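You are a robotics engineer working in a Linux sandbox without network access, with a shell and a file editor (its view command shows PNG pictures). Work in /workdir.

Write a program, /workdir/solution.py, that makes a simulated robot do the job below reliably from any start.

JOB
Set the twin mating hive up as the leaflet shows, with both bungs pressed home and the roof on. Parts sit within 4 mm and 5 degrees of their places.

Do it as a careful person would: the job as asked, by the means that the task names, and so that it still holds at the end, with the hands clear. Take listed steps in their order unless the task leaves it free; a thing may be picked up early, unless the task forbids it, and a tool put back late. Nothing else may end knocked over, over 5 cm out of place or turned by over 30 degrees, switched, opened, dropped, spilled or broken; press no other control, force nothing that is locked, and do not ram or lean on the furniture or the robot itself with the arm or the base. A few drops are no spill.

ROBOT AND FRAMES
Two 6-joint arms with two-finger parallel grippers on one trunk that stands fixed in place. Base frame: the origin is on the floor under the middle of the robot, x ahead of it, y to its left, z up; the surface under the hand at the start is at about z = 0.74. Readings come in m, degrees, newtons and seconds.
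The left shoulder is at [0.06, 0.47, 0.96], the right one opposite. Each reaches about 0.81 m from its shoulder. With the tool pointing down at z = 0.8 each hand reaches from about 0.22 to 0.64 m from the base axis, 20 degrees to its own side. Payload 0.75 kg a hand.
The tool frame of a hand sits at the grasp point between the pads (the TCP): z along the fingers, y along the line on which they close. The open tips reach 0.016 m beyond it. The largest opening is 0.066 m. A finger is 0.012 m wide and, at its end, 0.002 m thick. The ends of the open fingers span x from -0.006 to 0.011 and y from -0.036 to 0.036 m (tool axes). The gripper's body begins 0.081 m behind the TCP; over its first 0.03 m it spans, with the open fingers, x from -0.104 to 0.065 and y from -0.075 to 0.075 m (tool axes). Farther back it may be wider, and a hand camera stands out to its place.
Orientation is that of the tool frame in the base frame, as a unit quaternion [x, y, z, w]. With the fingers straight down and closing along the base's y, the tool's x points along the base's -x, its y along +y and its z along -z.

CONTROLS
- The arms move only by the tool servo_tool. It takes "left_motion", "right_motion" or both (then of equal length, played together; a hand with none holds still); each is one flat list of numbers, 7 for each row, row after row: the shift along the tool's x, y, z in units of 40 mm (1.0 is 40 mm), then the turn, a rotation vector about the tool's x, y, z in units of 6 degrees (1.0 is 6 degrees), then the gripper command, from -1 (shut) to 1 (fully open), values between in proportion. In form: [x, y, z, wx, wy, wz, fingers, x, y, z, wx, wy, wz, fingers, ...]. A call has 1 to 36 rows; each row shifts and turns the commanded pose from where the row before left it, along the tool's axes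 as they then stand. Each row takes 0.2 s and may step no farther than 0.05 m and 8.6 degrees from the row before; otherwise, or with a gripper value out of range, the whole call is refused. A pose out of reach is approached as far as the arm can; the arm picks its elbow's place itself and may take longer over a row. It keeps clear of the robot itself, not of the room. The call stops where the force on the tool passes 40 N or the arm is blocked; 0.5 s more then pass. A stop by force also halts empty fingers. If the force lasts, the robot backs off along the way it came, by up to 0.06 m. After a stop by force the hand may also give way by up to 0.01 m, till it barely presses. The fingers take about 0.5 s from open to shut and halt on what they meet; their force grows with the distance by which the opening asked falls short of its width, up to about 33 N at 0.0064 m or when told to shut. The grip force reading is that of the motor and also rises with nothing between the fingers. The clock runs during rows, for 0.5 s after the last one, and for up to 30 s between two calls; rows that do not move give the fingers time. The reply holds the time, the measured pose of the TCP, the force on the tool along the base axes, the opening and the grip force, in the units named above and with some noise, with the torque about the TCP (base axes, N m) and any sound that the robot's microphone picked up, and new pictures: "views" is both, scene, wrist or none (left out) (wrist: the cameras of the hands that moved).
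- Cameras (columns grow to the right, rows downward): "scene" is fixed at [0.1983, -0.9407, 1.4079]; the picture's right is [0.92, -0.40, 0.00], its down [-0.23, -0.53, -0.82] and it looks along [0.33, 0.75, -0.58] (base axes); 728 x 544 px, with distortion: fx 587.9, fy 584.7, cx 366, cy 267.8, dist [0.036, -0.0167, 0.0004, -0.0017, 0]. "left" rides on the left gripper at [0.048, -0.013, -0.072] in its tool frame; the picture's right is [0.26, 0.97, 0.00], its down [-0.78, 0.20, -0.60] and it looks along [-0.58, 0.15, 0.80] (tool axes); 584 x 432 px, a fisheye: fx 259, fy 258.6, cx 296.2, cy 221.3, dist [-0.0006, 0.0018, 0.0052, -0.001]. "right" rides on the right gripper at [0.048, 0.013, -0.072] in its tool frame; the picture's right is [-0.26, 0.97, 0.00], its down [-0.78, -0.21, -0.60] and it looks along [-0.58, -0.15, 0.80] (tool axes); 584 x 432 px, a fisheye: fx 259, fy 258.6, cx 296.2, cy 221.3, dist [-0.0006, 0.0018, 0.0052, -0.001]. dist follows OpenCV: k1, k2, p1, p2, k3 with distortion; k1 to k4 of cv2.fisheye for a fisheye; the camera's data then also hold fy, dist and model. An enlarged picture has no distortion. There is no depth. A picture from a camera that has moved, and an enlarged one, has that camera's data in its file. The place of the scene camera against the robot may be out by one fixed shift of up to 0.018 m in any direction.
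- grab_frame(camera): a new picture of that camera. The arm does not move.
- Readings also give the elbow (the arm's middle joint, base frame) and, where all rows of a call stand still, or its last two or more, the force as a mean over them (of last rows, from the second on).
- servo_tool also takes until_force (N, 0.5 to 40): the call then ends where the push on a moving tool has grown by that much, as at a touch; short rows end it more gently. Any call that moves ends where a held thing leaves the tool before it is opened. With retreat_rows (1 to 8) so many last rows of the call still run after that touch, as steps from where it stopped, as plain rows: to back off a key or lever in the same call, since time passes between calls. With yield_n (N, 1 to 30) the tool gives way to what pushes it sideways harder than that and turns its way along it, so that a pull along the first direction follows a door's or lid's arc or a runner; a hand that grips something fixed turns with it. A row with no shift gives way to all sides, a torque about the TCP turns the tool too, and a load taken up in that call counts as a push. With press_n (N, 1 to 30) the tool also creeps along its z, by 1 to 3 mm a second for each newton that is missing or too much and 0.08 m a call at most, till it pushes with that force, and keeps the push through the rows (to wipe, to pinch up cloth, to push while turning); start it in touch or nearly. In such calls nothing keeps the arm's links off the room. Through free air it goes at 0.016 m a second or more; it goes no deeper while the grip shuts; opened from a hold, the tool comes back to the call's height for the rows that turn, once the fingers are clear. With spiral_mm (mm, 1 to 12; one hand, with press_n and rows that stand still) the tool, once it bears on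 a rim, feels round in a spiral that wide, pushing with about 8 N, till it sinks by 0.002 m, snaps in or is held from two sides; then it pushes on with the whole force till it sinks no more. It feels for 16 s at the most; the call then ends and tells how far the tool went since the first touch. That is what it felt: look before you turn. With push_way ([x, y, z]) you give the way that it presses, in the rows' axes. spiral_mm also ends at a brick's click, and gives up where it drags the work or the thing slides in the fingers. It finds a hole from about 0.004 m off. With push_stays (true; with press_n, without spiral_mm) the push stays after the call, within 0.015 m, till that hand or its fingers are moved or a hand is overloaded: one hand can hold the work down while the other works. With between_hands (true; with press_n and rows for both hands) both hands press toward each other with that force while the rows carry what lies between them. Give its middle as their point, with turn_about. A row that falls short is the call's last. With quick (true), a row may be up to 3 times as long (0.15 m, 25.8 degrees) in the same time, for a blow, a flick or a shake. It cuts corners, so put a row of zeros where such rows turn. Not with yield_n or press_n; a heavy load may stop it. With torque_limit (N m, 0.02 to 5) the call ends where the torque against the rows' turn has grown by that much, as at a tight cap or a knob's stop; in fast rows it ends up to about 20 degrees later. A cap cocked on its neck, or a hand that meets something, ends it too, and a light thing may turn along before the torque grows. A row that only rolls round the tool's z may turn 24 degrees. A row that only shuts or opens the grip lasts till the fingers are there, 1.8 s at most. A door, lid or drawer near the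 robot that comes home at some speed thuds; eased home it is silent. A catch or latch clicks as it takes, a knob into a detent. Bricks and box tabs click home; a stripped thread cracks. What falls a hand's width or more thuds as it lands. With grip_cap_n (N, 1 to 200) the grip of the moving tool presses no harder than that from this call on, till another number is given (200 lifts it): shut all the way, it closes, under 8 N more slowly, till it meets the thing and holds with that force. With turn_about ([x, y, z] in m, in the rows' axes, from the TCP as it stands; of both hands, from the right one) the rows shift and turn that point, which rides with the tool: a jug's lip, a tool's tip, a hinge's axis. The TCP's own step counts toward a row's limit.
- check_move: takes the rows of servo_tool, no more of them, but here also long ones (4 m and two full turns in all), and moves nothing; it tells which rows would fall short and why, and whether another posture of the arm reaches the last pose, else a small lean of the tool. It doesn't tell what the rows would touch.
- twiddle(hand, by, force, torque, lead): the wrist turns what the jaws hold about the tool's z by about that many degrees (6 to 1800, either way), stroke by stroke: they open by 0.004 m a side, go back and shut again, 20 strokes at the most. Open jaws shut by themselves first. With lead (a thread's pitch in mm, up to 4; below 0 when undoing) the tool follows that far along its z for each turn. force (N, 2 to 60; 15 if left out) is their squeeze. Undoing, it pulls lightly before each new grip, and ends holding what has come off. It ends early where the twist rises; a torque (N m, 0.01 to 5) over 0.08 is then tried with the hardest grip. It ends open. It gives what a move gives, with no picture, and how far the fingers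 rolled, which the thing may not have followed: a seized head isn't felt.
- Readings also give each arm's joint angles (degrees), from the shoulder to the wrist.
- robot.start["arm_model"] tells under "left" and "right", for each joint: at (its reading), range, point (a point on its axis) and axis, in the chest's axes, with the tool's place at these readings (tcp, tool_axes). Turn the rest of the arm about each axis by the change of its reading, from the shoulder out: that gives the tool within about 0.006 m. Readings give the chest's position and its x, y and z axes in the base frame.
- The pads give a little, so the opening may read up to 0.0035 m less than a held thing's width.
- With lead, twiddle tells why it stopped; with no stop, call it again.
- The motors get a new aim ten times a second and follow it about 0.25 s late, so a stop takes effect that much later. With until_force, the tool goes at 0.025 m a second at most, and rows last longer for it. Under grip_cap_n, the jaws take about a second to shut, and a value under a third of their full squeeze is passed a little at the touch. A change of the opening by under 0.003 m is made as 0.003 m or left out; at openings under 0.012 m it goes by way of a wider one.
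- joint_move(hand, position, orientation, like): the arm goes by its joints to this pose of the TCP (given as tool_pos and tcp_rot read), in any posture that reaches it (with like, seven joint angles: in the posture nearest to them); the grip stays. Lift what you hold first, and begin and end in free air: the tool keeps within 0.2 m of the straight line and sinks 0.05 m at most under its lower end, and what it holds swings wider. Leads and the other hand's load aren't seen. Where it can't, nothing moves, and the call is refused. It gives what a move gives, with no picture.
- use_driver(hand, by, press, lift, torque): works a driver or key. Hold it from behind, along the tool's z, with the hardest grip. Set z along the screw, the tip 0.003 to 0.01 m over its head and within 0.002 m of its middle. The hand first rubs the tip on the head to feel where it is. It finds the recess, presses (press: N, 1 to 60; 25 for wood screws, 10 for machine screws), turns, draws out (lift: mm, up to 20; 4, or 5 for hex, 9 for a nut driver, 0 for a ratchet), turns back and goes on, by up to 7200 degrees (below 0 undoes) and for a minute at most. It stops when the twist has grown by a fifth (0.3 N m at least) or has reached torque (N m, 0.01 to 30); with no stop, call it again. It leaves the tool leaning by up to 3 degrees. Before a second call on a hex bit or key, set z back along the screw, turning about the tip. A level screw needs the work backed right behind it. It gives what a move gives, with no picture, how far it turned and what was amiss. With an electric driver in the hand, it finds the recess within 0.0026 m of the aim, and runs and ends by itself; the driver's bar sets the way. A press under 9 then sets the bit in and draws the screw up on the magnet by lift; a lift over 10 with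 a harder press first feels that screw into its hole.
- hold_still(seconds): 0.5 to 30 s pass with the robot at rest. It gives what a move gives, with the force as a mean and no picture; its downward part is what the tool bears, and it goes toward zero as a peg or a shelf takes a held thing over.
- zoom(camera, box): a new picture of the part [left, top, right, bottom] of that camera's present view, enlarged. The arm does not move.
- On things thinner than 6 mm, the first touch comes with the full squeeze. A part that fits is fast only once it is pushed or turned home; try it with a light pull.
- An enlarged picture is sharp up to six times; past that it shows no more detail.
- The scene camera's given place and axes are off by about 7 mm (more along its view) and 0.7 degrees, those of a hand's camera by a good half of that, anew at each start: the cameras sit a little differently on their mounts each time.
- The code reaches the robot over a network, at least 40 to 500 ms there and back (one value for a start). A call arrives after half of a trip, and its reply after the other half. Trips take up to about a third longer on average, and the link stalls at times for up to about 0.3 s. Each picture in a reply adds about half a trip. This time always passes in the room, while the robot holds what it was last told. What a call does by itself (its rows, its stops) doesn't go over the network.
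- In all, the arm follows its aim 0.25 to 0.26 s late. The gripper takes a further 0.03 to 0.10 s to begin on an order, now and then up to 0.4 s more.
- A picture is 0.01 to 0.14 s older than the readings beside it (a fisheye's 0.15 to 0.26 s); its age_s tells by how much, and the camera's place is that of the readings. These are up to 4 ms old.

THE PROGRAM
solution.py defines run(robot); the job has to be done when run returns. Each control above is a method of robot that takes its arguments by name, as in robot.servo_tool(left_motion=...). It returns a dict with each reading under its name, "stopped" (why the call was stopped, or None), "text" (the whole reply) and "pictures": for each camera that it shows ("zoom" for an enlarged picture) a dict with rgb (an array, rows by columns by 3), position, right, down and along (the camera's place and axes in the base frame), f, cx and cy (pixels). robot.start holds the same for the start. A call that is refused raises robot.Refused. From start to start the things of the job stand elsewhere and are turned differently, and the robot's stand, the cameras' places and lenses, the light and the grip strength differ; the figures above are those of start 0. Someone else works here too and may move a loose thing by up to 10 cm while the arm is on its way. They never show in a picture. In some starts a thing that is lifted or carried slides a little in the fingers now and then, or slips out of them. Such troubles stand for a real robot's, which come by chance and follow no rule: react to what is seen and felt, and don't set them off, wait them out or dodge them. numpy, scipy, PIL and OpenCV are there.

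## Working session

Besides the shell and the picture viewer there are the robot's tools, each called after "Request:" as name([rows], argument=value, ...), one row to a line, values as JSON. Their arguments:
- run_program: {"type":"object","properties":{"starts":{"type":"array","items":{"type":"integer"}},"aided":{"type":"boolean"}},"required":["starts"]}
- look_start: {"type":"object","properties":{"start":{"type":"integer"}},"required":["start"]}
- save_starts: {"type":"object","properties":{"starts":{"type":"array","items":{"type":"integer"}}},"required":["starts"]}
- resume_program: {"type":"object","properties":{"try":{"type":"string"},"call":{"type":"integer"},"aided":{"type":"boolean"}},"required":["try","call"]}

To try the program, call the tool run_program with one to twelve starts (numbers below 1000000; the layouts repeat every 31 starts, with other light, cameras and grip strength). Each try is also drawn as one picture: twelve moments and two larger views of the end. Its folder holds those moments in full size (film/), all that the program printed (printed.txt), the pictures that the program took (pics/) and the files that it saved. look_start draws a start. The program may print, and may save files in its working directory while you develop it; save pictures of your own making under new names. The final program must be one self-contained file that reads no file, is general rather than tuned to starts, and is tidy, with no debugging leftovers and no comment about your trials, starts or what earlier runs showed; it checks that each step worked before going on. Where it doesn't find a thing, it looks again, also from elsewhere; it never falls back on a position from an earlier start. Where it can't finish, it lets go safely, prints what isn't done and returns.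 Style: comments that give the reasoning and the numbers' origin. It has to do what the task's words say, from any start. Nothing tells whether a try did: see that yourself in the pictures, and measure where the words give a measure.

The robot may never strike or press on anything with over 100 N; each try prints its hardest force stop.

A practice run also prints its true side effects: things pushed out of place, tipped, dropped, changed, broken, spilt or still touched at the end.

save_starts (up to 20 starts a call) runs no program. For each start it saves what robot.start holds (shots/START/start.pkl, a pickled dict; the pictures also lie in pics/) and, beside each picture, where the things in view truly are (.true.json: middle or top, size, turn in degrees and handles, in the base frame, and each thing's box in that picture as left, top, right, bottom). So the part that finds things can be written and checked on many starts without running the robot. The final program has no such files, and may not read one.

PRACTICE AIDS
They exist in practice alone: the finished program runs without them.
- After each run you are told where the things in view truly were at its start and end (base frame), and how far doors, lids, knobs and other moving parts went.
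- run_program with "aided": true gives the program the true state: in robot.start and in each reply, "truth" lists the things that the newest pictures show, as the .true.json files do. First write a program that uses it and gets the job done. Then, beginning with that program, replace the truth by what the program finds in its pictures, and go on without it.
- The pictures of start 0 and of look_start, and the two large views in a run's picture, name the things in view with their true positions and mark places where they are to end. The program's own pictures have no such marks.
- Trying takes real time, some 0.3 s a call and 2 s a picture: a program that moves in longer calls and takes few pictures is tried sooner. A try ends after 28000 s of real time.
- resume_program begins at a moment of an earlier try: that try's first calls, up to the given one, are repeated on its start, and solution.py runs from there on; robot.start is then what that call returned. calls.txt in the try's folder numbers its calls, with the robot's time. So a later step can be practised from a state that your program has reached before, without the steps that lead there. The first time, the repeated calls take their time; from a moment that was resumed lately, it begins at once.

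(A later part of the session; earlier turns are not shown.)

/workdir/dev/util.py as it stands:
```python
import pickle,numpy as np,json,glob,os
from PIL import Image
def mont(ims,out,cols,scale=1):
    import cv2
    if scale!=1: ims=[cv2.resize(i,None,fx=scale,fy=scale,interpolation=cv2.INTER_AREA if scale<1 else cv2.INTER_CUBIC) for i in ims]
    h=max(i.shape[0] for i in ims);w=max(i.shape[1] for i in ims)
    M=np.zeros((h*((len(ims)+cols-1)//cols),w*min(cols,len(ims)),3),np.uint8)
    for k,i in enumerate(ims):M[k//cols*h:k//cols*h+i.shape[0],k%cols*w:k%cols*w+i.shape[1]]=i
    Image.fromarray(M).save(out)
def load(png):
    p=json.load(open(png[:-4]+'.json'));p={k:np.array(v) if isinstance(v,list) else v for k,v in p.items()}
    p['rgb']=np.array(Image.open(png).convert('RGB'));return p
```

```bash
cd /workdir; cat src/50_vision.py src/62_search.py; cat dev/vt.py
```

```text
# ---------------------------------------------------------------------------------------------
# Seeing.  A thing's edges are drawn into the picture where they are expected; along a line across
# each of them the program looks for the change of colour that the shapes predict there.
# ---------------------------------------------------------------------------------------------

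# Each paint's mean brightness, red against green and yellow against blue, all as logarithms and
# relative to the bench: a camera's colour cast drops out of such differences.
TINTS = np.array([
    (0.00, 0.00, 0.00), (0.08, -0.37, -0.15), (0.38, -0.17, 0.05), (-0.20, -0.11, 0.02), (0.06, -0.085, 0.09),
    (-0.15, -0.14, 0.22), (0.30, -0.28, -0.19), (0.30, -0.13, 0.55), (0.25, -0.32, -0.26), (-0.05, -0.32, -0.15),
    (-0.40, -0.29, -0.23), (0.10, -0.29, -0.20), (-0.15, -0.60, -0.80)], np.float32)
TINT_AXES = np.array([(1 / 3, 1 / 3, 1 / 3), (1, -1, 0), (0.5, 0.5, -1)], np.float32)
NO_EDGE = np.log(0.1)       # one edge point in ten fails to show even where the pose is right


class Picture:
    """An enlarged picture, which is a pinhole view with its camera's own axes."""

    def __init__(self, data, camera):
        self.camera, self.f = camera, data["f"]
        self.middle = np.array([data["cx"], data["cy"]]) - 0.5
        self.rgb = cv2.GaussianBlur(data["rgb"].astype(np.float32), (0, 0), 0.7)
        self.size = np.array(self.rgb.shape[1::-1])

    def project(self, points):
        return self.middle + self.f * points[..., :2] / np.maximum(points[..., 2:], 1e-3)

    def rays(self, pixels):
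        return np.concatenate([(pixels - self.middle) / self.f, np.ones_like(pixels[..., :1])], -1)

    def inside(self, pixels, margin=3):
        return ((pixels > margin) & (pixels < self.size - 1 - margin)).all(-1)

    def colours(self, pixels):
        return cv2.remap(self.rgb, pixels.astype(np.float32), None, cv2.INTER_LINEAR, borderMode=cv2.BORDER_REPLICATE)


def tint(rgb):
    return np.log(rgb + 1) @ TINT_AXES.T


def bench_tint(picture, before):
    """The bench is the one big red surface: a mean shift from its last known tint finds it again."""
    tints = tint(picture.rgb[::6, ::6]).reshape(-1, 3)
    for window in (0.09, 0.06, 0.05):
        near = np.linalg.norm(tints[:, 1:] - before[1:], axis=1) < window
        if near.mean() > 0.04:
            before = np.median(tints[near], axis=0)
    return before


def paint_labels(picture, bench):
    """Each pixel's likeliest paint.  Shade darkens a paint and draws its hue towards grey."""
    tints = tint(cv2.GaussianBlur(picture.rgb, (0, 0), 0.8)) - bench.astype(np.float32)
    best, labels = np.full(tints.shape[:2], 25, np.float32), np.full(tints.shape[:2], OTHER, np.uint8)
    for paint in (BENCH, GREEN, WOOD, BROWN, CORK, WAX, WHITE, YELLOW, SLATE, DARK, BLUE):
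        sigma = np.float32([0.2, 0.025, 0.02]) + abs(TINTS[paint] - TINTS[OTHER]) * np.float32([0, 0.06, 0.12])
        misfit = (((tints - TINTS[paint]) / sigma) ** 2).sum(2)
        labels[misfit < best] = paint
        np.minimum(best, misfit, out=best)
    return labels


def trace(bodies, view, rays):
    """Depth, body (-1 for the bench), paint and normal where rays from a camera first hit."""
    near = np.maximum(rays @ view[2, :3] / (TABLE_Z - view[2, 3]), 1e-3)
    body, normal = np.full(len(rays), -1), np.tile(UP, (len(rays), 1))
    paint = np.where(near > 0.4, BENCH, OTHER)
    directions = unit(rays)
    for index, (shape, M) in enumerate(bodies):
        back = inverse(M) @ view
        centre = (shape.centre - back[:3, 3]) @ back[:3, :3]
        beyond = centre @ centre - shape.radius ** 2
        close = np.flatnonzero(directions @ centre > (np.sqrt(beyond) if beyond > 0 else -np.inf))
        if len(close):
            hit, face = shape.cast(back[:3, 3], rays[close] @ back[:3, :3].T)
            first = hit > near[close]
            close, face = close[first], face[first]
            near[close], body[close], paint[close] = hit[first], index, shape.paints[face]
            normal[close] = shape.normals[face] @ M[:3, :3].T
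    return 1 / near, body, paint, normal


def density(x, sigma):
    return np.exp(-0.5 * ((x / sigma) ** 2).sum(-1)) / np.prod(np.sqrt(2 * np.pi) * sigma, axis=-1)


class Outline:
    """The visible edge points of a shape that lies at `seen` in the camera's frame."""

    def __init__(self, picture, shape, seen, view, others, most=450):
        self.picture, self.seen = picture, seen
        points, tangents = apply(seen, shape.points), shape.tangents @ seen[:3, :3].T
        pixels = picture.project(points)
        along = picture.project(points + tangents * MM) - pixels
        # A point every three pixels is enough, and fewer where the thing fills the picture.
        rank = shape.ranks * 3 / np.clip(np.linalg.norm(along, axis=1), 1e-6, 3)
        keep = np.flatnonzero(picture.inside(pixels, 5) & (points[:, 2] > 0.015) & (rank < 1))
        keep = keep[np.argsort(rank[keep])[:5 * most]]
        bodies = [(shape, view @ seen)] + others
        across = unit(along[:, ::-1] * [-1, 1])
        depth = np.maximum(*(trace(bodies, view, picture.rays(pixels[keep] + side * 0.02 * across[keep]))[0]
                             for side in (-1, 1)))
        keep = keep[depth > points[keep, 2] - 0.4 * MM][:2 * most]
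        (depth_a, body_a, paint_a, normal_a), (depth_b, body_b, paint_b, normal_b) = (
            trace(bodies, view, picture.rays(pixels[keep] + side * 1.5 * across[keep])) for side in (-1, 1))
        own_depth, slack = points[keep, 2], 2 * MM + 8 * points[keep, 2] / picture.f
        shows = (paint_a != paint_b) | ((normal_a * normal_b).sum(1) < 0.8) | (abs(depth_a - depth_b) > slack)
        covered = ((body_a != 0) & (depth_a < own_depth - slack)) | ((body_b != 0) & (depth_b < own_depth - slack))
        good = np.flatnonzero(shows & ~covered)[:most]
        keep = keep[good]
        self.paints = np.stack([paint_a[good], paint_b[good]], 1)
        self.pixels, self.across, self.count = pixels[keep], across[keep], len(keep)
        self.pixel_size = points[keep, 2] / picture.f
        # How far each point moves across its edge for a small motion of the thing.
        pull = np.c_[self.across, -(self.across * picture.rays(self.pixels)[:, :2]).sum(1)] / self.pixel_size[:, None]
        pull = pull @ seen[:3, :3]
        self.points = shape.points[keep]
        self.slopes = np.c_[pull, np.cross(self.points, pull)]

    def search(self, reach, kept=6):
        """Finds the likeliest edges on each line: their offsets, and the log odds that they are the thing's."""
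        steps = np.arange(-reach - 3, reach + 4.0)
        line = self.pixels[:, None] + self.across[:, None] * steps[:, None]
        beside = 1.5 * self.across[:, None, ::-1] * [-1, 1]
        rgb = sum(self.picture.colours(line + side * beside) for side in (-1, 0, 1)) / 3
        strength = np.linalg.norm(rgb[:, 3:-1] - rgb[:, 1:-3], axis=2)
        before, at, after = strength[:, :-2], strength[:, 1:-1], strength[:, 2:]
        rows, columns = np.nonzero((at > before) & (at >= after) & (at > 2) & self.picture.inside(line[:, 3:-3]))
        before, at, after = before[rows, columns], at[rows, columns], after[rows, columns]
        change = tint(rgb[rows, columns + 5]) - tint(rgb[rows, columns + 1])
        expected = (TINTS[self.paints[:, 1]] - TINTS[self.paints[:, 0]])[rows]
        # Shading changes brightness much and hue little; so near an edge, blur leaves about 0.7 of a contrast.
        sigma = np.array([0.35, 0.018, 0.025]) + abs(expected) * [0, 0.25, 0.25] + abs(change[:, :1]) * [0.2, 0.04, 0.07]
        sigma[(self.paints == OTHER).any(1)[rows]] = 0.4, 0.2, 0.2
        clutter = 0.6 * density(change, np.array([0.04, 0.012, 0.016])) + 0.4 * density(change, np.array([0.35, 0.12, 0.12]))
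        odds, offsets = np.full((2, self.count, 2 * reach + 1), NO_EDGE)
        odds[rows, columns] = np.minimum(np.log(0.1 + density(change - 0.7 * expected, sigma) / (clutter + 0.05)), 3)
        offsets[rows, columns] = columns - reach + 0.5 * (before - after) / (before - 2 * at + after)
        best = np.argsort(-odds, axis=1)[:, :kept]
        self.offsets, self.odds = np.take_along_axis(offsets, best, 1), np.take_along_axis(odds, best, 1)

    def nearest(self, moves, blur):
        """For points moved across their edges (lines by cases): each one's score and edge."""
        scores = self.odds[:, None] - 0.5 * ((self.offsets[:, None] - moves[..., None]) / blur) ** 2
        return np.maximum(scores.max(2), NO_EDGE), np.take_along_axis(self.offsets, scores.argmax(2), 1)

    def share(self):
        """The weight of one point: neighbours on an edge err together, so they count as fewer."""
        return min(0.25, 40 / self.count)

    def climb(self, root, start, tries, rng):
        """The best pose within a prior, from many first guesses at once.

        Poses are in the prior's own units: root turns them into motions.  The outline was drawn at
        start.  Edges attract from far at first and from ever nearer later.
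        """
        slopes = self.slopes @ root
        width = np.sqrt((slopes ** 2).sum(1).mean() + ((slopes @ start) ** 2).mean())
        reach = int(np.clip(3 * width + 2, 4, 130))
        self.search(reach, 4 + reach // 10)
        guesses = np.vstack([start, rng.normal(size=(tries, 6)) * 1.2])
        products = (slopes[:, :, None] * slopes[:, None]).reshape(-1, 36)
        lines, grid = np.arange(self.count)[:, None], np.arange(-reach, reach + 1.0)
        for blur in np.geomspace(max(width / 5, 1), max(width / 25, 0.6), 4):
            table, targets = self.nearest(np.tile(grid, (self.count, 1)), blur)
            for _ in range(3):
                cells = np.clip(np.rint(slopes @ (guesses - start).T).astype(int) + reach, 0, 2 * reach)
                scores = table[lines, cells]
                weights = (1 - np.exp(NO_EDGE - scores)).T * self.share() / blur ** 2
                total = self.share() * scores.sum(0) - 0.5 * (guesses ** 2).sum(1)
                pulls = (weights * (targets[lines, cells].T + slopes @ start)) @ slopes
                guesses = np.linalg.solve((weights @ products).reshape(-1, 6, 6) + np.eye(6), pulls[..., None])[..., 0]
            guesses = guesses[np.argsort(-total)[:max(len(guesses) // 2, 1)]]
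        return guesses[0], np.sqrt(((slopes @ (guesses[0] - start)) ** 2).mean())


class Match:
    """Where a thing is in a picture, given where it was expected (a pose and its covariance)."""

    def __init__(self, picture, shape, seen, cov, view, others, rng, rounds=4, tries=120):
        values, vectors = np.linalg.eigh(cov)
        root = vectors * np.sqrt(np.maximum(values, 1e-14))
        self.seen, self.count, self.support, self.score = seen, 0, 0.0, -np.inf
        self.picture, self.shape, self.view, self.others = picture, shape, view, others
        guess = np.zeros(6)
        for _ in range(rounds):
            outline = Outline(picture, shape, seen @ motion(root @ guess), view, others, 300)
            if outline.count < 12:
                return
            guess, moved = outline.climb(root, guess, tries, rng)
            if moved < 2:
                break
        outline = Outline(picture, shape, seen @ motion(root @ guess), view, others)
        if outline.count < 12:
            return
        outline.search(5, 3)
        slopes, start = outline.slopes @ root, guess
        for blur in (1.0, 0.7, 0.5, 0.5, 0.4, 0.4):
            # The shapes are true to about 0.15 mm, which shows in the closest pictures.
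            noise = np.hypot(blur, 0.15 * MM / outline.pixel_size)
            scores, targets = (a[:, 0] for a in outline.nearest((slopes @ (guess - start))[:, None], noise[:, None, None]))
            weights = (1 - np.exp(NO_EDGE - scores)) * outline.share() / noise ** 2
            guess = np.linalg.solve(slopes.T * weights @ slopes + np.eye(6), (weights * (targets + slopes @ start)) @ slopes)
        self.outline, self.scores = outline, scores
        self.seen, self.count, self.support = outline.seen @ motion(root @ (guess - start)), outline.count, np.mean(scores > -0.5)
        self.score, self.surprise = scores.mean(), np.linalg.norm(guess)
        # What the edges alone say, as a measurement of the motion from the expected pose.
        information = outline.slopes.T * weights @ outline.slopes + np.linalg.inv(spread(200, 200))
        self.noise = np.linalg.inv(information)
        self.motion = root @ start + self.noise @ ((weights * targets) @ outline.slopes)


# ---------------------------------------------------------------------------------------------
# Finding a thing whose place is unknown: poses are proposed where its colours show and no known
# thing explains them, and the best few are put to the test of the edges.
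# ---------------------------------------------------------------------------------------------

# The labels that a kind's pixels may get, lit or in shade; the first is the one that seeds the search.
COLOURS = {
    "hive": (GREEN, WOOD, BROWN), "roof": (SLATE, GREEN, WOOD, BROWN, CORK), "leaflet": (WHITE, SLATE, GREEN, WOOD, DARK),
    "flask": (BLUE, DARK), "cover": (WOOD, BROWN, CORK), "feeder": (WHITE, SLATE, DARK), "slide": (YELLOW, WAX),
    "bung": (CORK, BROWN), "frame": (WOOD, WAX, BROWN, CORK, YELLOW), "full rack": (WOOD, WAX, BROWN, CORK, YELLOW),
    **dict.fromkeys(("divider", "standing divider", "rack", "divider stand", "slide stand"), (BROWN, CORK, WOOD))}
EXPLAINED = BLUE + 1
# Nothing that the job needs can lie outside this part of the bench: it is more than the arms reach.
BENCH_LOW, BENCH_HIGH = np.array([0.2, -0.85]), np.array([1.0, 0.8])


def level_spread(M, along_mm, up_mm, tip_deg, yaw_deg):
    """A covariance in a thing's own axes from spreads along and across the bench."""
    R = np.kron(np.eye(2), M[:3, :3])
    return R.T @ spread([along_mm, along_mm, up_mm], [tip_deg, tip_deg, yaw_deg]) @ R


class Search:
    """Looks through one picture for things that the world does not hold yet."""

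    def __init__(self, world, picture):
        self.world, self.picture = world, picture
        world.bench[picture.camera] = bench_tint(picture, world.bench[picture.camera])
        self.labels = paint_labels(picture, world.bench[picture.camera])

    def unexplained(self, view):
        labels = self.labels.copy()
        for name in self.world.things:
            seen = inverse(view) @ self.world.pose(name)
            mask = np.zeros(labels.shape, np.uint8)
            for corners, _ in self.world.nodes[name].shape.pieces:
                points = apply(seen, corners * MM)
                if points[:, 2].min() > 0.02:
                    cv2.fillConvexPoly(mask, cv2.convexHull(np.rint(self.picture.project(points)).astype(np.int32)), 1)
            mask = cv2.dilate(mask, np.ones((5, 5), np.uint8))
            labels[(mask > 0) & np.isin(labels, COLOURS[kind_of(name)])] = EXPLAINED
        return np.pad(labels, 1, constant_values=EXPLAINED)

    def propose(self, kind, tumbled, count):
        """Poses at which the thing's silhouette is filled with its colours and ringed by others."""
        picture, rng, shape = self.picture, self.world.rng, self.world.shapes[kind]
        view = self.world.pose(f"{picture.camera} camera")
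        labels = self.unexplained(view)
        inner_score, outer_score = np.full(EXPLAINED + 1, -1.0), np.full(EXPLAINED + 1, 0.3)
        inner_score[[DARK, EXPLAINED]], outer_score[[BENCH, DARK, EXPLAINED]] = -0.1, (0.6, 0.1, 0.2)
        inner_score[list(COLOURS[kind])], outer_score[COLOURS[kind][0]] = 0.6, -0.6
        inner_score[COLOURS[kind][0]] = 1
        inner = shape.points[rng.choice(len(shape.points), 70)]
        inner += (shape.points[rng.choice(len(shape.points), 70)] - inner) * rng.uniform(0.03, 0.3, (70, 1))
        angles = np.arange(12) * np.pi / 6
        ways = np.stack([np.cos(angles), np.sin(angles)], 1)

        def label_at(pixels):
            x, y = np.clip(np.rint(pixels).astype(int) + 1, 0, picture.size + 1).T
            return labels[y, x].T

        def rate(poses):
            seen = inverse(view) @ poses
            hull = picture.project(apply(seen, shape.hull))
            rim = np.take_along_axis(hull, (hull @ ways.T).argmax(1)[..., None], 1)
            step = (2 + 0.004 * picture.f / np.maximum(seen[:, 2, 3], 0.03))[:, None, None]
            ring = np.concatenate([rim + step * ways, (rim + np.roll(rim, 1, 1) + step * (ways + np.roll(ways, 1, 0))) / 2], 1)
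            return inner_score[label_at(picture.project(apply(seen, inner)))].mean(1) + outer_score[label_at(ring)].mean(1)

        def rested(R, lift):
            return TABLE_Z + lift - (R[:, 2] @ shape.hull.T).min(1)

        rows, columns = np.nonzero(cv2.erode((labels == COLOURS[kind][0]).astype(np.uint8), np.ones((2, 2), np.uint8)))
        if not len(rows):
            return []
        # Small patches get more than their share of seeds, so that a big one cannot crowd them out.
        crowd = cv2.blur((labels == COLOURS[kind][0]).astype(np.float32), (41, 41))[rows, columns] ** -1
        tries = 8000 if tumbled else 4000
        seeds = rng.choice(len(rows), tries, p=crowd / crowd.sum())
        rays = picture.rays(np.stack([columns[seeds], rows[seeds]], 1) - 1.0) @ view[:3, :3].T
        R = Rotation.random(tries, rng).as_matrix() if tumbled else turn(2, rng.uniform(-np.pi, np.pi, tries))
        lift = rng.uniform(0, tumbled, tries) ** 2 / max(tumbled, 1e-9)
        spot = (R @ inner[rng.choice(len(inner), tries), :, None])[..., 0]
        place = view[:3, 3] + rays * ((rested(R, lift) + spot[:, 2] - view[2, 3]) / rays[:, 2])[:, None] - spot
        good = (rays[:, 2] < 0) & ((place[:, :2] > BENCH_LOW) & (place[:, :2] < BENCH_HIGH)).all(1)
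        poses, lift = pose(R, place)[good], lift[good]
        if not len(poses):
            return []
        rating = rate(poses)
        best = np.argsort(-rating)[:150 if tumbled else 60]
        poses, lift, rating = poses[best], lift[best], rating[best]
        for scale in np.geomspace(1, 0.15, 40):
            turns = rng.normal(size=(len(poses), 3)) * scale * [0.3 * bool(tumbled), 0.3 * bool(tumbled), 0.3]
            R = Rotation.from_rotvec(turns).as_matrix() @ poses[:, :3, :3]
            place = apply(poses, shape.centre) - R @ shape.centre + rng.normal(size=(len(poses), 3)) * scale * shape.radius / 7
            place[:, 2] = rested(R, lift)
            trial = rate(pose(R, place))
            poses[trial > rating], rating = pose(R, place)[trial > rating], np.maximum(trial, rating)
        chosen = []
        for i in np.argsort(-rating):
            if rating[i] > max(0.3, rating.max() - 0.45) and len(chosen) < count and all(
                    not self.alike(kind, poses[i], other) for other in chosen):
                chosen.append(poses[i])
        return chosen

    def alike(self, kind, A, B):
        centre = self.world.shapes[kind].centre
        if np.linalg.norm(apply(A, centre) - apply(B, centre)) > 0.012:
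            return False
        if kind in ("bung", "flask"):
            return A[:3, 2] @ B[:3, 2] > 0.95
        angle = gap(A, B)[1] if kind in ("hive", "slide", "leaflet") else min(gap(A, B)[1], gap(A @ HALF_TURN, B)[1])
        return angle < 18 * DEG

    def find(self, kind, tumbled=0.0):
        """The best matches, best first.  tumbled: it may lie any way up, and up to so high over the bench."""
        world, camera = self.world, f"{self.picture.camera} camera"
        guesses = self.propose(kind, tumbled, 20 if tumbled else 6)
        if kind == "hive":
            guesses += [M @ HALF_TURN for M in guesses[:2]]
        view, others, matches = world.pose(camera), world.bodies(), []
        for M in guesses:
            # Along the bench the guess itself is the doubt; in height and tilt the camera's is, too.
            H = adjoint(inverse(M)) @ world.slope(camera)
            reach = 3 + 35 * world.shapes[kind].radius
            cov = level_spread(M, reach, *((3 + tumbled / MM / 2, 12, 12) if tumbled else (0.2, 0.1, 7)))
            upright = level_spread(M, 0, 1 / MM, 1 / DEG, 0)
            match = Match(self.picture, world.shapes[kind], inverse(view) @ M, cov + upright @ H @ world.cov @ H.T @ upright,
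                          view, others, world.rng, tries=40)
            if match.count >= 25:
                match.found = view @ match.seen
                match.merit = match.score - 3 / np.sqrt(match.count)
                matches.append(match)
        return sorted(matches, key=lambda match: -match.merit)
"""dev helpers for vision tests"""
import sys;sys.path.insert(0,'/workdir/dev')
import pickle,time
from sol import *
import sol
from util import mont
np.set_printoptions(precision=2,suppress=True,linewidth=170)
SH=make_shapes();RS=make_robot_shapes()
NM={'twin mating hive':'hive','divider':'divider','mini frame':'frame','mini feeder':'feeder','inner cover':'cover','mating hive roof':'roof','queen guard slide':'slide','cork bung':'bung'}
def true_things(truth,fixed=True):
    o=[]
    for t in truth:
        k=NM.get(t['name'])
        if not k: continue
        c=np.array(t['centre'],float);R=turn(2,t['yaw']*DEG)
        if k=='slide':
            R=R@turn(0,t['tilt']*DEG);o.append((k,pose(R,c-R@[0,-.012,.0275])));continue
        c[2]=t['foot_top_z'][0]
        if k=='hive':c+=R@[0,.01,0]
        o.append((k,pose(R,c)))
        if k=='divider' and fixed:
            o+=[('divider stand',pose(p=c-[0,0,.008])),('rack',pose(p=c+[.175,-.067,-.008])),('slide stand',pose(p=c+[-.025,-.557,-.008]))]
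    return o
def given(p): return pose(Rotation.from_matrix(np.array([p['right'],p['down'],p['along']]).T).as_matrix(),p['position'])
def angles_of(r,h):
    q=np.radians(r[h+'_joint angles']);s=SIDE[h];return np.array([s*q[0],q[1],q[3],s*q[4],q[5],s*q[6]])
def fingers(T,w): return [(RS[s],T@shift(y=s*w/2)) for s in(-1,1)]
def draw(pic,ms,sc=1):
    im=cv2.resize(np.clip(pic.rgb*1.25,0,255).astype(np.uint8),None,fx=sc,fy=sc,interpolation=cv2.INTER_CUBIC)
    for m in ms:
        if not m.count:continue
        o=m.outline;px=o.pixels+o.across*(o.slopes@difference(o.seen,m.seen))[:,None]
        for p,s in zip(px,m.scores):
            x,y=np.rint((p+.5)*sc-.5).astype(int);im[y:y+2,x:x+2]=(0,255,255) if s>-.5 else (255,0,255)
    return im
def crop(v,shape,M,others=(),size=430,lines=True,pad=1.15):
    """crop of view v round a shape with its visible edges"""
    pic=Picture(v['data'],v['cam']);seen=inverse(v['V'])@M;px=pic.project(apply(seen,shape.corners))
    c=(px.min(0)+px.max(0))/2;r=np.ptp(px,axis=0).max()/2*pad;k=size/2/r
    A=np.array([[k,0,size/2-k*c[0]],[0,k,size/2-k*c[1]]]);im=cv2.warpAffine(v['data']['rgb'],A,(size,size),flags=cv2.INTER_CUBIC)
    im=np.clip((im.astype(float)-30)*1.45,0,255).astype(np.uint8)
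    if lines:
        P=apply(seen,shape.points);u=pic.project(P);bodies=[(shape,M)]+list(others)
        d=np.max([trace(bodies,v['V'],pic.rays(u+e))[0] for e in([.02,.01],[-.02,-.01],[.01,-.02],[-.01,.02])],0)
        u=np.rint(u[d>P[:,2]-.0004]@A[:,:2].T+A[:,2]).astype(int);u=u[((u>=0)&(u<size)).all(1)];im[u[:,1],u[:,0]]=(0,255,255)
    return im
def best_views(VIEWS,kind,shape,n=4,need=.9,offset=np.eye(4),spreadout=True):
    c=[]
    for v in VIEWS:
        pic=None
        for name,M in v['things'].items():
            if kind_of(name)!=kind:continue
            M=M@offset;X=apply(inverse(v['V'])@M,shape.corners);d=v['data'];u=X[:,:2]/X[:,2:]*d['f']+[d['cx'],d['cy']]
            if (X[:,2]<.02).any() or ((u>0)&(u<d['rgb'].shape[1::-1])).all(1).mean()<need:continue
            oth=[b for T,w in v['hands'].values() for b in fingers(T,w)]+[(SH[kind_of(m)],Y) for m,Y in v['things'].items() if kind_of(m) in('hive','roof') and m!=name]
            if (trace(oth,v['V'],X/X[:,2:])[0]<X[:,2]-.02).mean()>1-need+.15:continue
            c.append((d['f']/X[:,2].mean(),unit(inverse(inverse(v['V'])@M)[:3,3]),v,M))
    out=[]
    for s,dirn,v,M in sorted(c,key=lambda x:-x[0]):
        if all(dirn@o[0]<.93 for o in out):out.append((dirn,v,M))
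    return [(v,M) for _,v,M in out[:n]]
class Fake: pass
def shot(s):
    """start, truth and the undistorted scene picture"""
    import json
    r=pickle.load(open(f'/workdir/shots/{s}/start.pkl','rb'));seen={}
    for c in('scene','left','right'):
        for t in json.load(open(f'/workdir/shots/{s}/pics/000_{c}.true.json'))['things']:seen[t['name'],tuple(t['centre'])]=t
    p=r['pictures']['scene'];K=np.array([[p['f'],0,p['cx']-.5],[0,p['fy'],p['cy']-.5],[0,0,1]]);K2=K.copy();K2[1,1]=p['f']
    return r,list(seen.values()),dict(rgb=cv2.undistort(p['rgb'],K,np.array(p['dist']),None,K2),f=p['f'],cx=p['cx'],cy=p['cy'])
NA='BENCH GREEN WOOD BROWN CORK WAX WHITE YELLOW SLATE METAL DARK OTHER BLUE'.split()
```

View /workdir/start0/pics/000_scene.png

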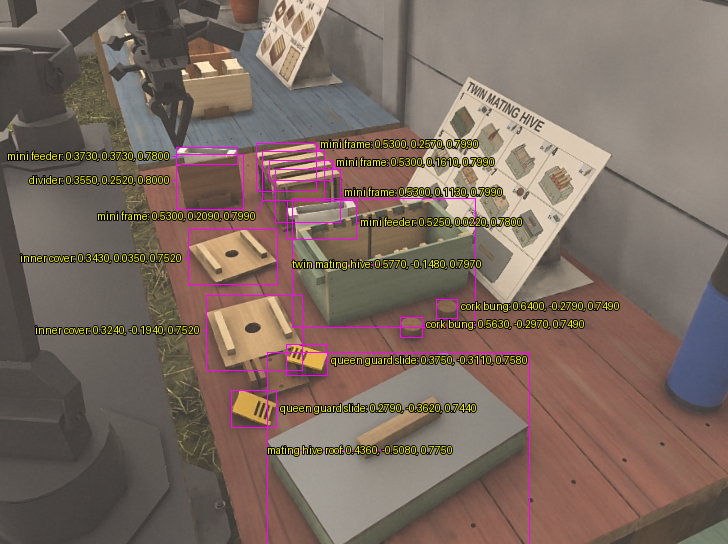

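```bash
cd /workdir; cat dev/kin0.py dev/util.py dump.py build.py; python dump.py 0; python dump.py 8; ls v | head -50; ls runs
```

```text
import numpy as np, pickle, time
from scipy.spatial.transform import Rotation as Rot
def Rz(a): c,s=np.cos(a),np.sin(a); return np.array([[c,-s,0],[s,c,0],[0,0,1.]])
def Ry(a): c,s=np.cos(a),np.sin(a); return np.array([[c,0,s],[0,1,0],[-s,0,c]])
def Rx(a): c,s=np.cos(a),np.sin(a); return np.array([[1,0,0],[0,c,-s],[0,s,c]])
def T(R=np.eye(3),p=(0,0,0)):
    M=np.eye(4);M[:3,:3]=R;M[:3,3]=p;return M
SG={'left':-1,'right':1}
L1,A1,L2,L3=np.hypot(.3,.05955),np.arctan2(.05955,.3),0.3,0.1997
def th(r,h):
    q=np.radians(r[h+'_joint angles']);s=SG[h]
    return np.array([s*q[0],q[1],q[3],s*q[4],q[5],s*q[6]])
def q7(t,h):
    s=SG[h];t=np.degrees(t);return [float(v) for v in (s*t[0],t[1],0,t[2],s*t[3],t[4],s*t[5])]
def fk(t,h):
    S=np.array([.06,-.47*SG[h],.96]);R=Rz(t[0])
    p=S+R@Ry(t[1]+A1)[:,2]*L1;R=R@Ry(t[1]+t[2]);p=p+R[:,2]*L2
    R=R@Rz(t[3])@Ry(t[4])@Rz(t[5]);return T(R,p+R[:,2]*L3)
def ik(M,h):
    S=np.array([.06,-.47*SG[h],.96]);w=M[:3,3]-M[:3,2]*L3-S
    d=np.linalg.norm(w);c=(d*d-L1*L1-L2*L2)/(2*L1*L2)
    if abs(c)>1:return None
    e=np.arccos(c);t0=np.arctan2(w[1],w[0])
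    t1=np.arctan2(np.hypot(w[0],w[1]),w[2])-np.arctan2(L2*np.sin(e),L1+L2*np.cos(e))-A1;t2=e+A1
    W=(Rz(t0)@Ry(t1+t2)).T@M[:3,:3]
    return np.array([t0,t1,t2,np.arctan2(W[1,2],W[0,2]),np.arccos(W[2,2]),np.arctan2(W[2,1],-W[2,0])])
def pose(r,h): return T(Rot.from_quat(r[h+'_tcp_rot']).as_matrix(),r[h+'_tool_pos'])
def rows(path,g):
    out=[]
    for A,B in zip(path[:-1],path[1:]):
        D=np.linalg.inv(A)@B
        out.append(list(D[:3,3]/.04)+list(np.degrees(Rot.from_matrix(D[:3,:3]).as_rotvec())/6)+[g])
    return out
class Bot:
    def __init__(s,robot):
        s.robot=robot;s.r=robot.start;s.cmd={h:pose(s.r,h) for h in SG};s.g={h:1. for h in SG};s.log=[];s.pics=[]
    def play(s,h,path,**k):
        R=rows([s.cmd[h]]+path,s.g[h])
        for i in range(0,len(R),36):
            s.r=s.robot.servo_tool(**{h+'_motion':[float(x) for r in R[i:i+36] for x in r]},**k)
            if s.r['stopped']:print('STOP',s.r['stopped']);break
        s.cmd[h]=path[-1];s.log.append((h,path[-1],{k:v for k,v in s.r.items() if k!='pictures'}))
    def joint(s,h,t1,**k):
        t0=ik(s.cmd[h],h);n=2
        while True:
            path=[fk(t0+(t1-t0)*u,h) for u in np.linspace(0,1,n+1)]
            R=np.array(rows(path,0))
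            if np.linalg.norm(R[:,:3],axis=1).max()<1.1 and np.linalg.norm(R[:,3:6],axis=1).max()<1.35:break
            n+=1
        s.play(h,path[1:]+[path[-1]],**k)
    def line(s,h,M,step=.03,**k):
        A=s.cmd[h];rv=Rot.from_matrix(A[:3,:3].T@M[:3,:3]).as_rotvec()
        n=max(1,int(np.ceil(max(np.linalg.norm(M[:3,3]-A[:3,3])/step,np.degrees(np.linalg.norm(rv))/7))))
        s.play(h,[T(A[:3,:3]@Rot.from_rotvec(rv*u).as_matrix(),A[:3,3]+u*(M[:3,3]-A[:3,3])) for u in np.linspace(0,1,n+1)[1:]],**k)
    def pic(s,cam,box=None,tag=''):
        if box is None: r=s.robot.grab_frame(camera=cam);p=r['pictures'][cam]
        else:
            W,H=(728,544) if cam=='scene' else (584,432);box=np.array(box,float)
            box[[0,2]]+=max(0,-box[0])-max(0,box[2]-W);box[[1,3]]+=max(0,-box[1])-max(0,box[3]-H);box=np.clip(box,0,[W,H,W,H])
            r=s.robot.zoom(camera=cam,box=[int(round(b)) for b in box]);p=r['pictures']['zoom']
        p=dict(p);p.update(cam=cam,box=box,tag=tag,truth=r.get('truth'),r={k:v for k,v in s.r.items() if k!='pictures'});s.pics.append(p);return p
    def save(s): pickle.dump((s.log,s.pics),open('data.pkl','wb'))
def proj0(p,X):
    c=(np.asarray(X)-p['position'])@np.array([p['right'],p['down'],p['along']]).T
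    return np.stack([p['cx']+p['f']*c[...,0]/c[...,2],p['cy']+p['f']*c[...,1]/c[...,2]],-1),c[...,2]
def look(h,target,dist,az,el,roll=0):
    """tool pose whose camera looks at target from direction az/el (deg)"""
    s=SG[h];Rc=np.array([[-.26*s,.97,0],[-.78,-.205*s,-.6],[-.58,-.15*s,.8]]).T
    Rc=Rot.from_matrix(Rc).as_matrix();C=T(Rc,[.048,.013*s,-.072])
    az,el=np.radians([az,el]);d=np.array([np.cos(az)*np.cos(el),np.sin(az)*np.cos(el),-np.sin(el)])
    right=np.array([-np.sin(az),np.cos(az),0]);R=np.stack([right,np.cross(d,right),d],1)@Rz(np.radians(roll))
    return T(R,np.asarray(target)-d*dist)@np.linalg.inv(C)
import pickle,numpy as np,json,glob,os
from PIL import Image
def mont(ims,out,cols,scale=1):
    import cv2
    if scale!=1: ims=[cv2.resize(i,None,fx=scale,fy=scale,interpolation=cv2.INTER_AREA if scale<1 else cv2.INTER_CUBIC) for i in ims]
    h=max(i.shape[0] for i in ims);w=max(i.shape[1] for i in ims)
    M=np.zeros((h*((len(ims)+cols-1)//cols),w*min(cols,len(ims)),3),np.uint8)
    for k,i in enumerate(ims):M[k//cols*h:k//cols*h+i.shape[0],k%cols*w:k%cols*w+i.shape[1]]=i
    Image.fromarray(M).save(out)
def load(png):
    p=json.load(open(png[:-4]+'.json'));p={k:np.array(v) if isinstance(v,list) else v for k,v in p.items()}
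    p['rgb']=np.array(Image.open(png).convert('RGB'));return p
import json,sys,glob
for s in sys.argv[1:]:
    seen={}
    for c in ['scene','left','right']:
        for t in json.load(open(f'shots/{s}/pics/000_{c}.true.json'))['things']:
            seen[(t['name'],tuple(t['centre']))]=t
    cam=json.load(open(f'shots/{s}/pics/000_scene.json'))
    print('== start',s,cam['position'],cam['f'])
    for k in sorted(seen):
        t=seen[k]
        print('  %-20s'%t['name'],t['centre'],t['size'],'yaw',t['yaw'],'tilt',t['tilt'],t['foot_top_z'],{a:b for a,b in t.items() if a not in('name','centre','size','yaw','tilt','foot_top_z','box')})
import glob,sys
src=''.join(open(f).read() for f in sorted(glob.glob('/workdir/src/*.py')))
open('/workdir/dev/sol.py','w').write(src)
if len(sys.argv)>1 and sys.argv[1]=='final': open('/workdir/solution.py','w').write(src)
== start 0 [0.1983, -0.9407, 1.4079] 587.9
  cork bung            [0.563, -0.297, 0.749] [0.035, 0.035, 0.019] yaw -156.0 tilt 0 [0.74, 0.759] {}
  cork bung            [0.64, -0.279, 0.749] [0.035, 0.035, 0.019] yaw -169.0 tilt 0 [0.74, 0.759] {}
  divider              [0.355, 0.252, 0.8] [0.127, 0.006, 0.104] yaw 0.0 tilt 0 [0.748, 0.852] {}
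  inner cover          [0.324, -0.194, 0.752] [0.122, 0.141, 0.024] yaw 1.0 tilt 0 [0.74, 0.763] {}
  inner cover          [0.343, 0.035, 0.752] [0.122, 0.141, 0.024] yaw 10.0 tilt 0 [0.74, 0.763] {}
  mating hive roof     [0.436, -0.508, 0.775] [0.29, 0.166, 0.07] yaw 10.0 tilt 0 [0.74, 0.81] {}
  mini feeder          [0.373, 0.373, 0.78] [0.132, 0.032, 0.08] yaw -30.0 tilt 0 [0.74, 0.82] {}
  mini feeder          [0.525, 0.022, 0.78] [0.132, 0.032, 0.08] yaw -8.0 tilt 0 [0.74, 0.82] {}
  mini frame           [0.53, 0.113, 0.799] [0.132, 0.022, 0.09] yaw 0.0 tilt 0 [0.754, 0.844] {}
  mini frame           [0.53, 0.161, 0.799] [0.132, 0.022, 0.09] yaw 0.0 tilt 0 [0.754, 0.844] {}
  mini frame           [0.53, 0.209, 0.799] [0.132, 0.022, 0.09] yaw 0.0 tilt 0 [0.754, 0.844] {}
  mini frame           [0.53, 0.257, 0.799] [0.132, 0.022, 0.09] yaw 0.0 tilt 0 [0.754, 0.844] {}
  queen guard slide    [0.279, -0.362, 0.744] [0.04, 0.024, 0.055] yaw -120.0 tilt 64 [0.722, 0.767] {}
  queen guard slide    [0.375, -0.311, 0.758] [0.04, 0.024, 0.055] yaw 58.0 tilt 102 [0.738, 0.778] {}
  twin mating hive     [0.577, -0.148, 0.797] [0.298, 0.164, 0.115] yaw -179.0 tilt 0 [0.74, 0.855] {}
== start 8 [0.1774, -0.8104, 1.4342] 538.6
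  cork bung            [0.454, -0.195, 0.749] [0.035, 0.035, 0.019] yaw 180.0 tilt 0 [0.74, 0.759] {}
  cork bung            [0.713, -0.228, 0.749] [0.035, 0.035, 0.019] yaw -7.0 tilt 0 [0.74, 0.759] {}
  divider              [0.355, 0.352, 0.8] [0.127, 0.006, 0.104] yaw 0.0 tilt 0 [0.748, 0.852] {}
  inner cover          [0.31, -0.09, 0.752] [0.122, 0.141, 0.024] yaw 5.0 tilt 0 [0.74, 0.763] {}
  inner cover          [0.328, 0.08, 0.752] [0.122, 0.141, 0.024] yaw 2.0 tilt 0 [0.74, 0.763] {}
  mating hive roof     [0.401, -0.425, 0.775] [0.29, 0.166, 0.07] yaw 171.0 tilt 0 [0.74, 0.81] {}
  mini feeder          [0.377, 0.255, 0.78] [0.132, 0.032, 0.08] yaw 135.0 tilt 0 [0.74, 0.82] {}
  mini feeder          [0.483, 0.439, 0.78] [0.132, 0.032, 0.08] yaw -38.0 tilt 0 [0.74, 0.82] {}
  mini frame           [0.53, 0.213, 0.799] [0.132, 0.022, 0.09] yaw 0.0 tilt 0 [0.754, 0.844] {}
  mini frame           [0.53, 0.261, 0.799] [0.132, 0.022, 0.09] yaw 0.0 tilt 0 [0.754, 0.844] {}
  mini frame           [0.53, 0.309, 0.799] [0.132, 0.022, 0.09] yaw 0.0 tilt 0 [0.754, 0.844] {}
  mini frame           [0.53, 0.357, 0.799] [0.132, 0.022, 0.09] yaw 0.0 tilt 0 [0.754, 0.844] {}
  queen guard slide    [0.446, -0.255, 0.744] [0.04, 0.024, 0.055] yaw 53.0 tilt 64 [0.722, 0.767] {}
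  queen guard slide    [0.633, -0.123, 0.744] [0.04, 0.024, 0.055] yaw 12.0 tilt 64 [0.722, 0.767] {}
  twin mating hive     [0.505, 0.013, 0.797] [0.298, 0.164, 0.115] yaw -89.0 tilt 0 [0.74, 0.855] {}
a.png
b.png
002_start1
003_start0
004_start1
005_start0
005_start12
005_start3
005_start8
006_start12
006_start8
007_start8
008_start1
009_start13
009_start8
```

```bash
cd /workdir; df -h . | tail -1; ls runs/009_start8 runs/009_start8/pics | head -20; head -5 runs/009_start8/calls.txt; python - <<'E'
import pickle
log,pics=pickle.load(open('runs/009_start8/data.pkl','rb'))
r=log[3][2]
for k,v in r.items():
    if k not in('truth',):print(k,':',str(v)[:900])
print([k for k in pics[0]])
E
```

```text
/dev/vda        252G  2.1G   80G   3% /
runs/009_start8:
calls.txt
data.pkl
film
film.png
pics
printed.txt
solution.py

runs/009_start8/pics:
000_left.json
000_left.png
000_right.json
000_right.png
000_scene.json
000_scene.png
004_scene.json
004_scene.png
005_zoom.json
005_zoom.png
1 4.4 s servo_tool
2 10.2 s servo_tool
3 10.3 s grab_frame
4 10.5 s zoom
5 17.4 s servo_tool
stopped : None
text : t: 21.5
left_tool_pos: [0.3476, 0.0809, 0.9649]
left_tcp_rot: [0.387, 0.902, 0.19, -0.028]
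left_wrist_force: [-4.0, 7.0, -2.0]
left_wrist_torque: [-0.06, -0.09, -0.06]
left_grip_width: 0.066
left_gripper_force: 0.0
left_joint angles: [59.8, 38.9, 0.0, 52.3, -15.9, 104.4, 11.5]
left_elbow: [0.178, 0.2671, 1.156]
right_tool_pos: [0.1703, -0.772, 1.0623]
right_tcp_rot: [0.567, 0.809, -0.082, 0.132]
right_wrist_force: [0.0, -1.4, 0.3]
right_wrist_torque: [0.01, 0.05, 0.01]
right_grip_width: 0.066
right_gripper_force: 0.1
right_joint angles: [-70.7, -18.7, 0.0, 110.8, 1.2, 70.1, -0.9]
right_elbow: [0.047, -0.4329, 1.2631]
left joints allow a turn about the tool's z of: [180.0, -160.0]
chest position: [-0.0001, 0.0, 0.9601]
chest axes: [[1.0, 0.0, 0.0], [0.0, 1.0, 0.0], [0.0, 0.0, 1.0]]
t : 21.5
left_tool_pos : [0.3476, 0.0809, 0.9649]
left_tcp_rot : [0.387, 0.902, 0.19, -0.028]
left_wrist_force : [-4.0, 7.0, -2.0]
left_wrist_torque : [-0.06, -0.09, -0.06]
left_grip_width : 0.066
left_gripper_force : 0.0
left_joint angles : [59.8, 38.9, 0.0, 52.3, -15.9, 104.4, 11.5]
left_elbow : [0.178, 0.2671, 1.156]
right_tool_pos : [0.1703, -0.772, 1.0623]
right_tcp_rot : [0.567, 0.809, -0.082, 0.132]
right_wrist_force : [0.0, -1.4, 0.3]
right_wrist_torque : [0.01, 0.05, 0.01]
right_grip_width : 0.066
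right_gripper_force : 0.1
right_joint angles : [-70.7, -18.7, 0.0, 110.8, 1.2, 70.1, -0.9]
right_elbow : [0.047, -0.4329, 1.2631]
left joints allow a turn about the tool's z of : [180.0, -160.0]
chest position : [-0.0001, 0.0, 0.9601]
chest axes : [[1.0, 0.0, 0.0], [0.0, 1.0, 0.0], [0.0, 0.0, 1.0]]
['position', 'right', 'down', 'along', 'f', 'cx', 'cy', 'fy', 'dist', 'model', 'age_s', 'rgb', 'cam', 'box', 'tag', 'truth', 'r']
```

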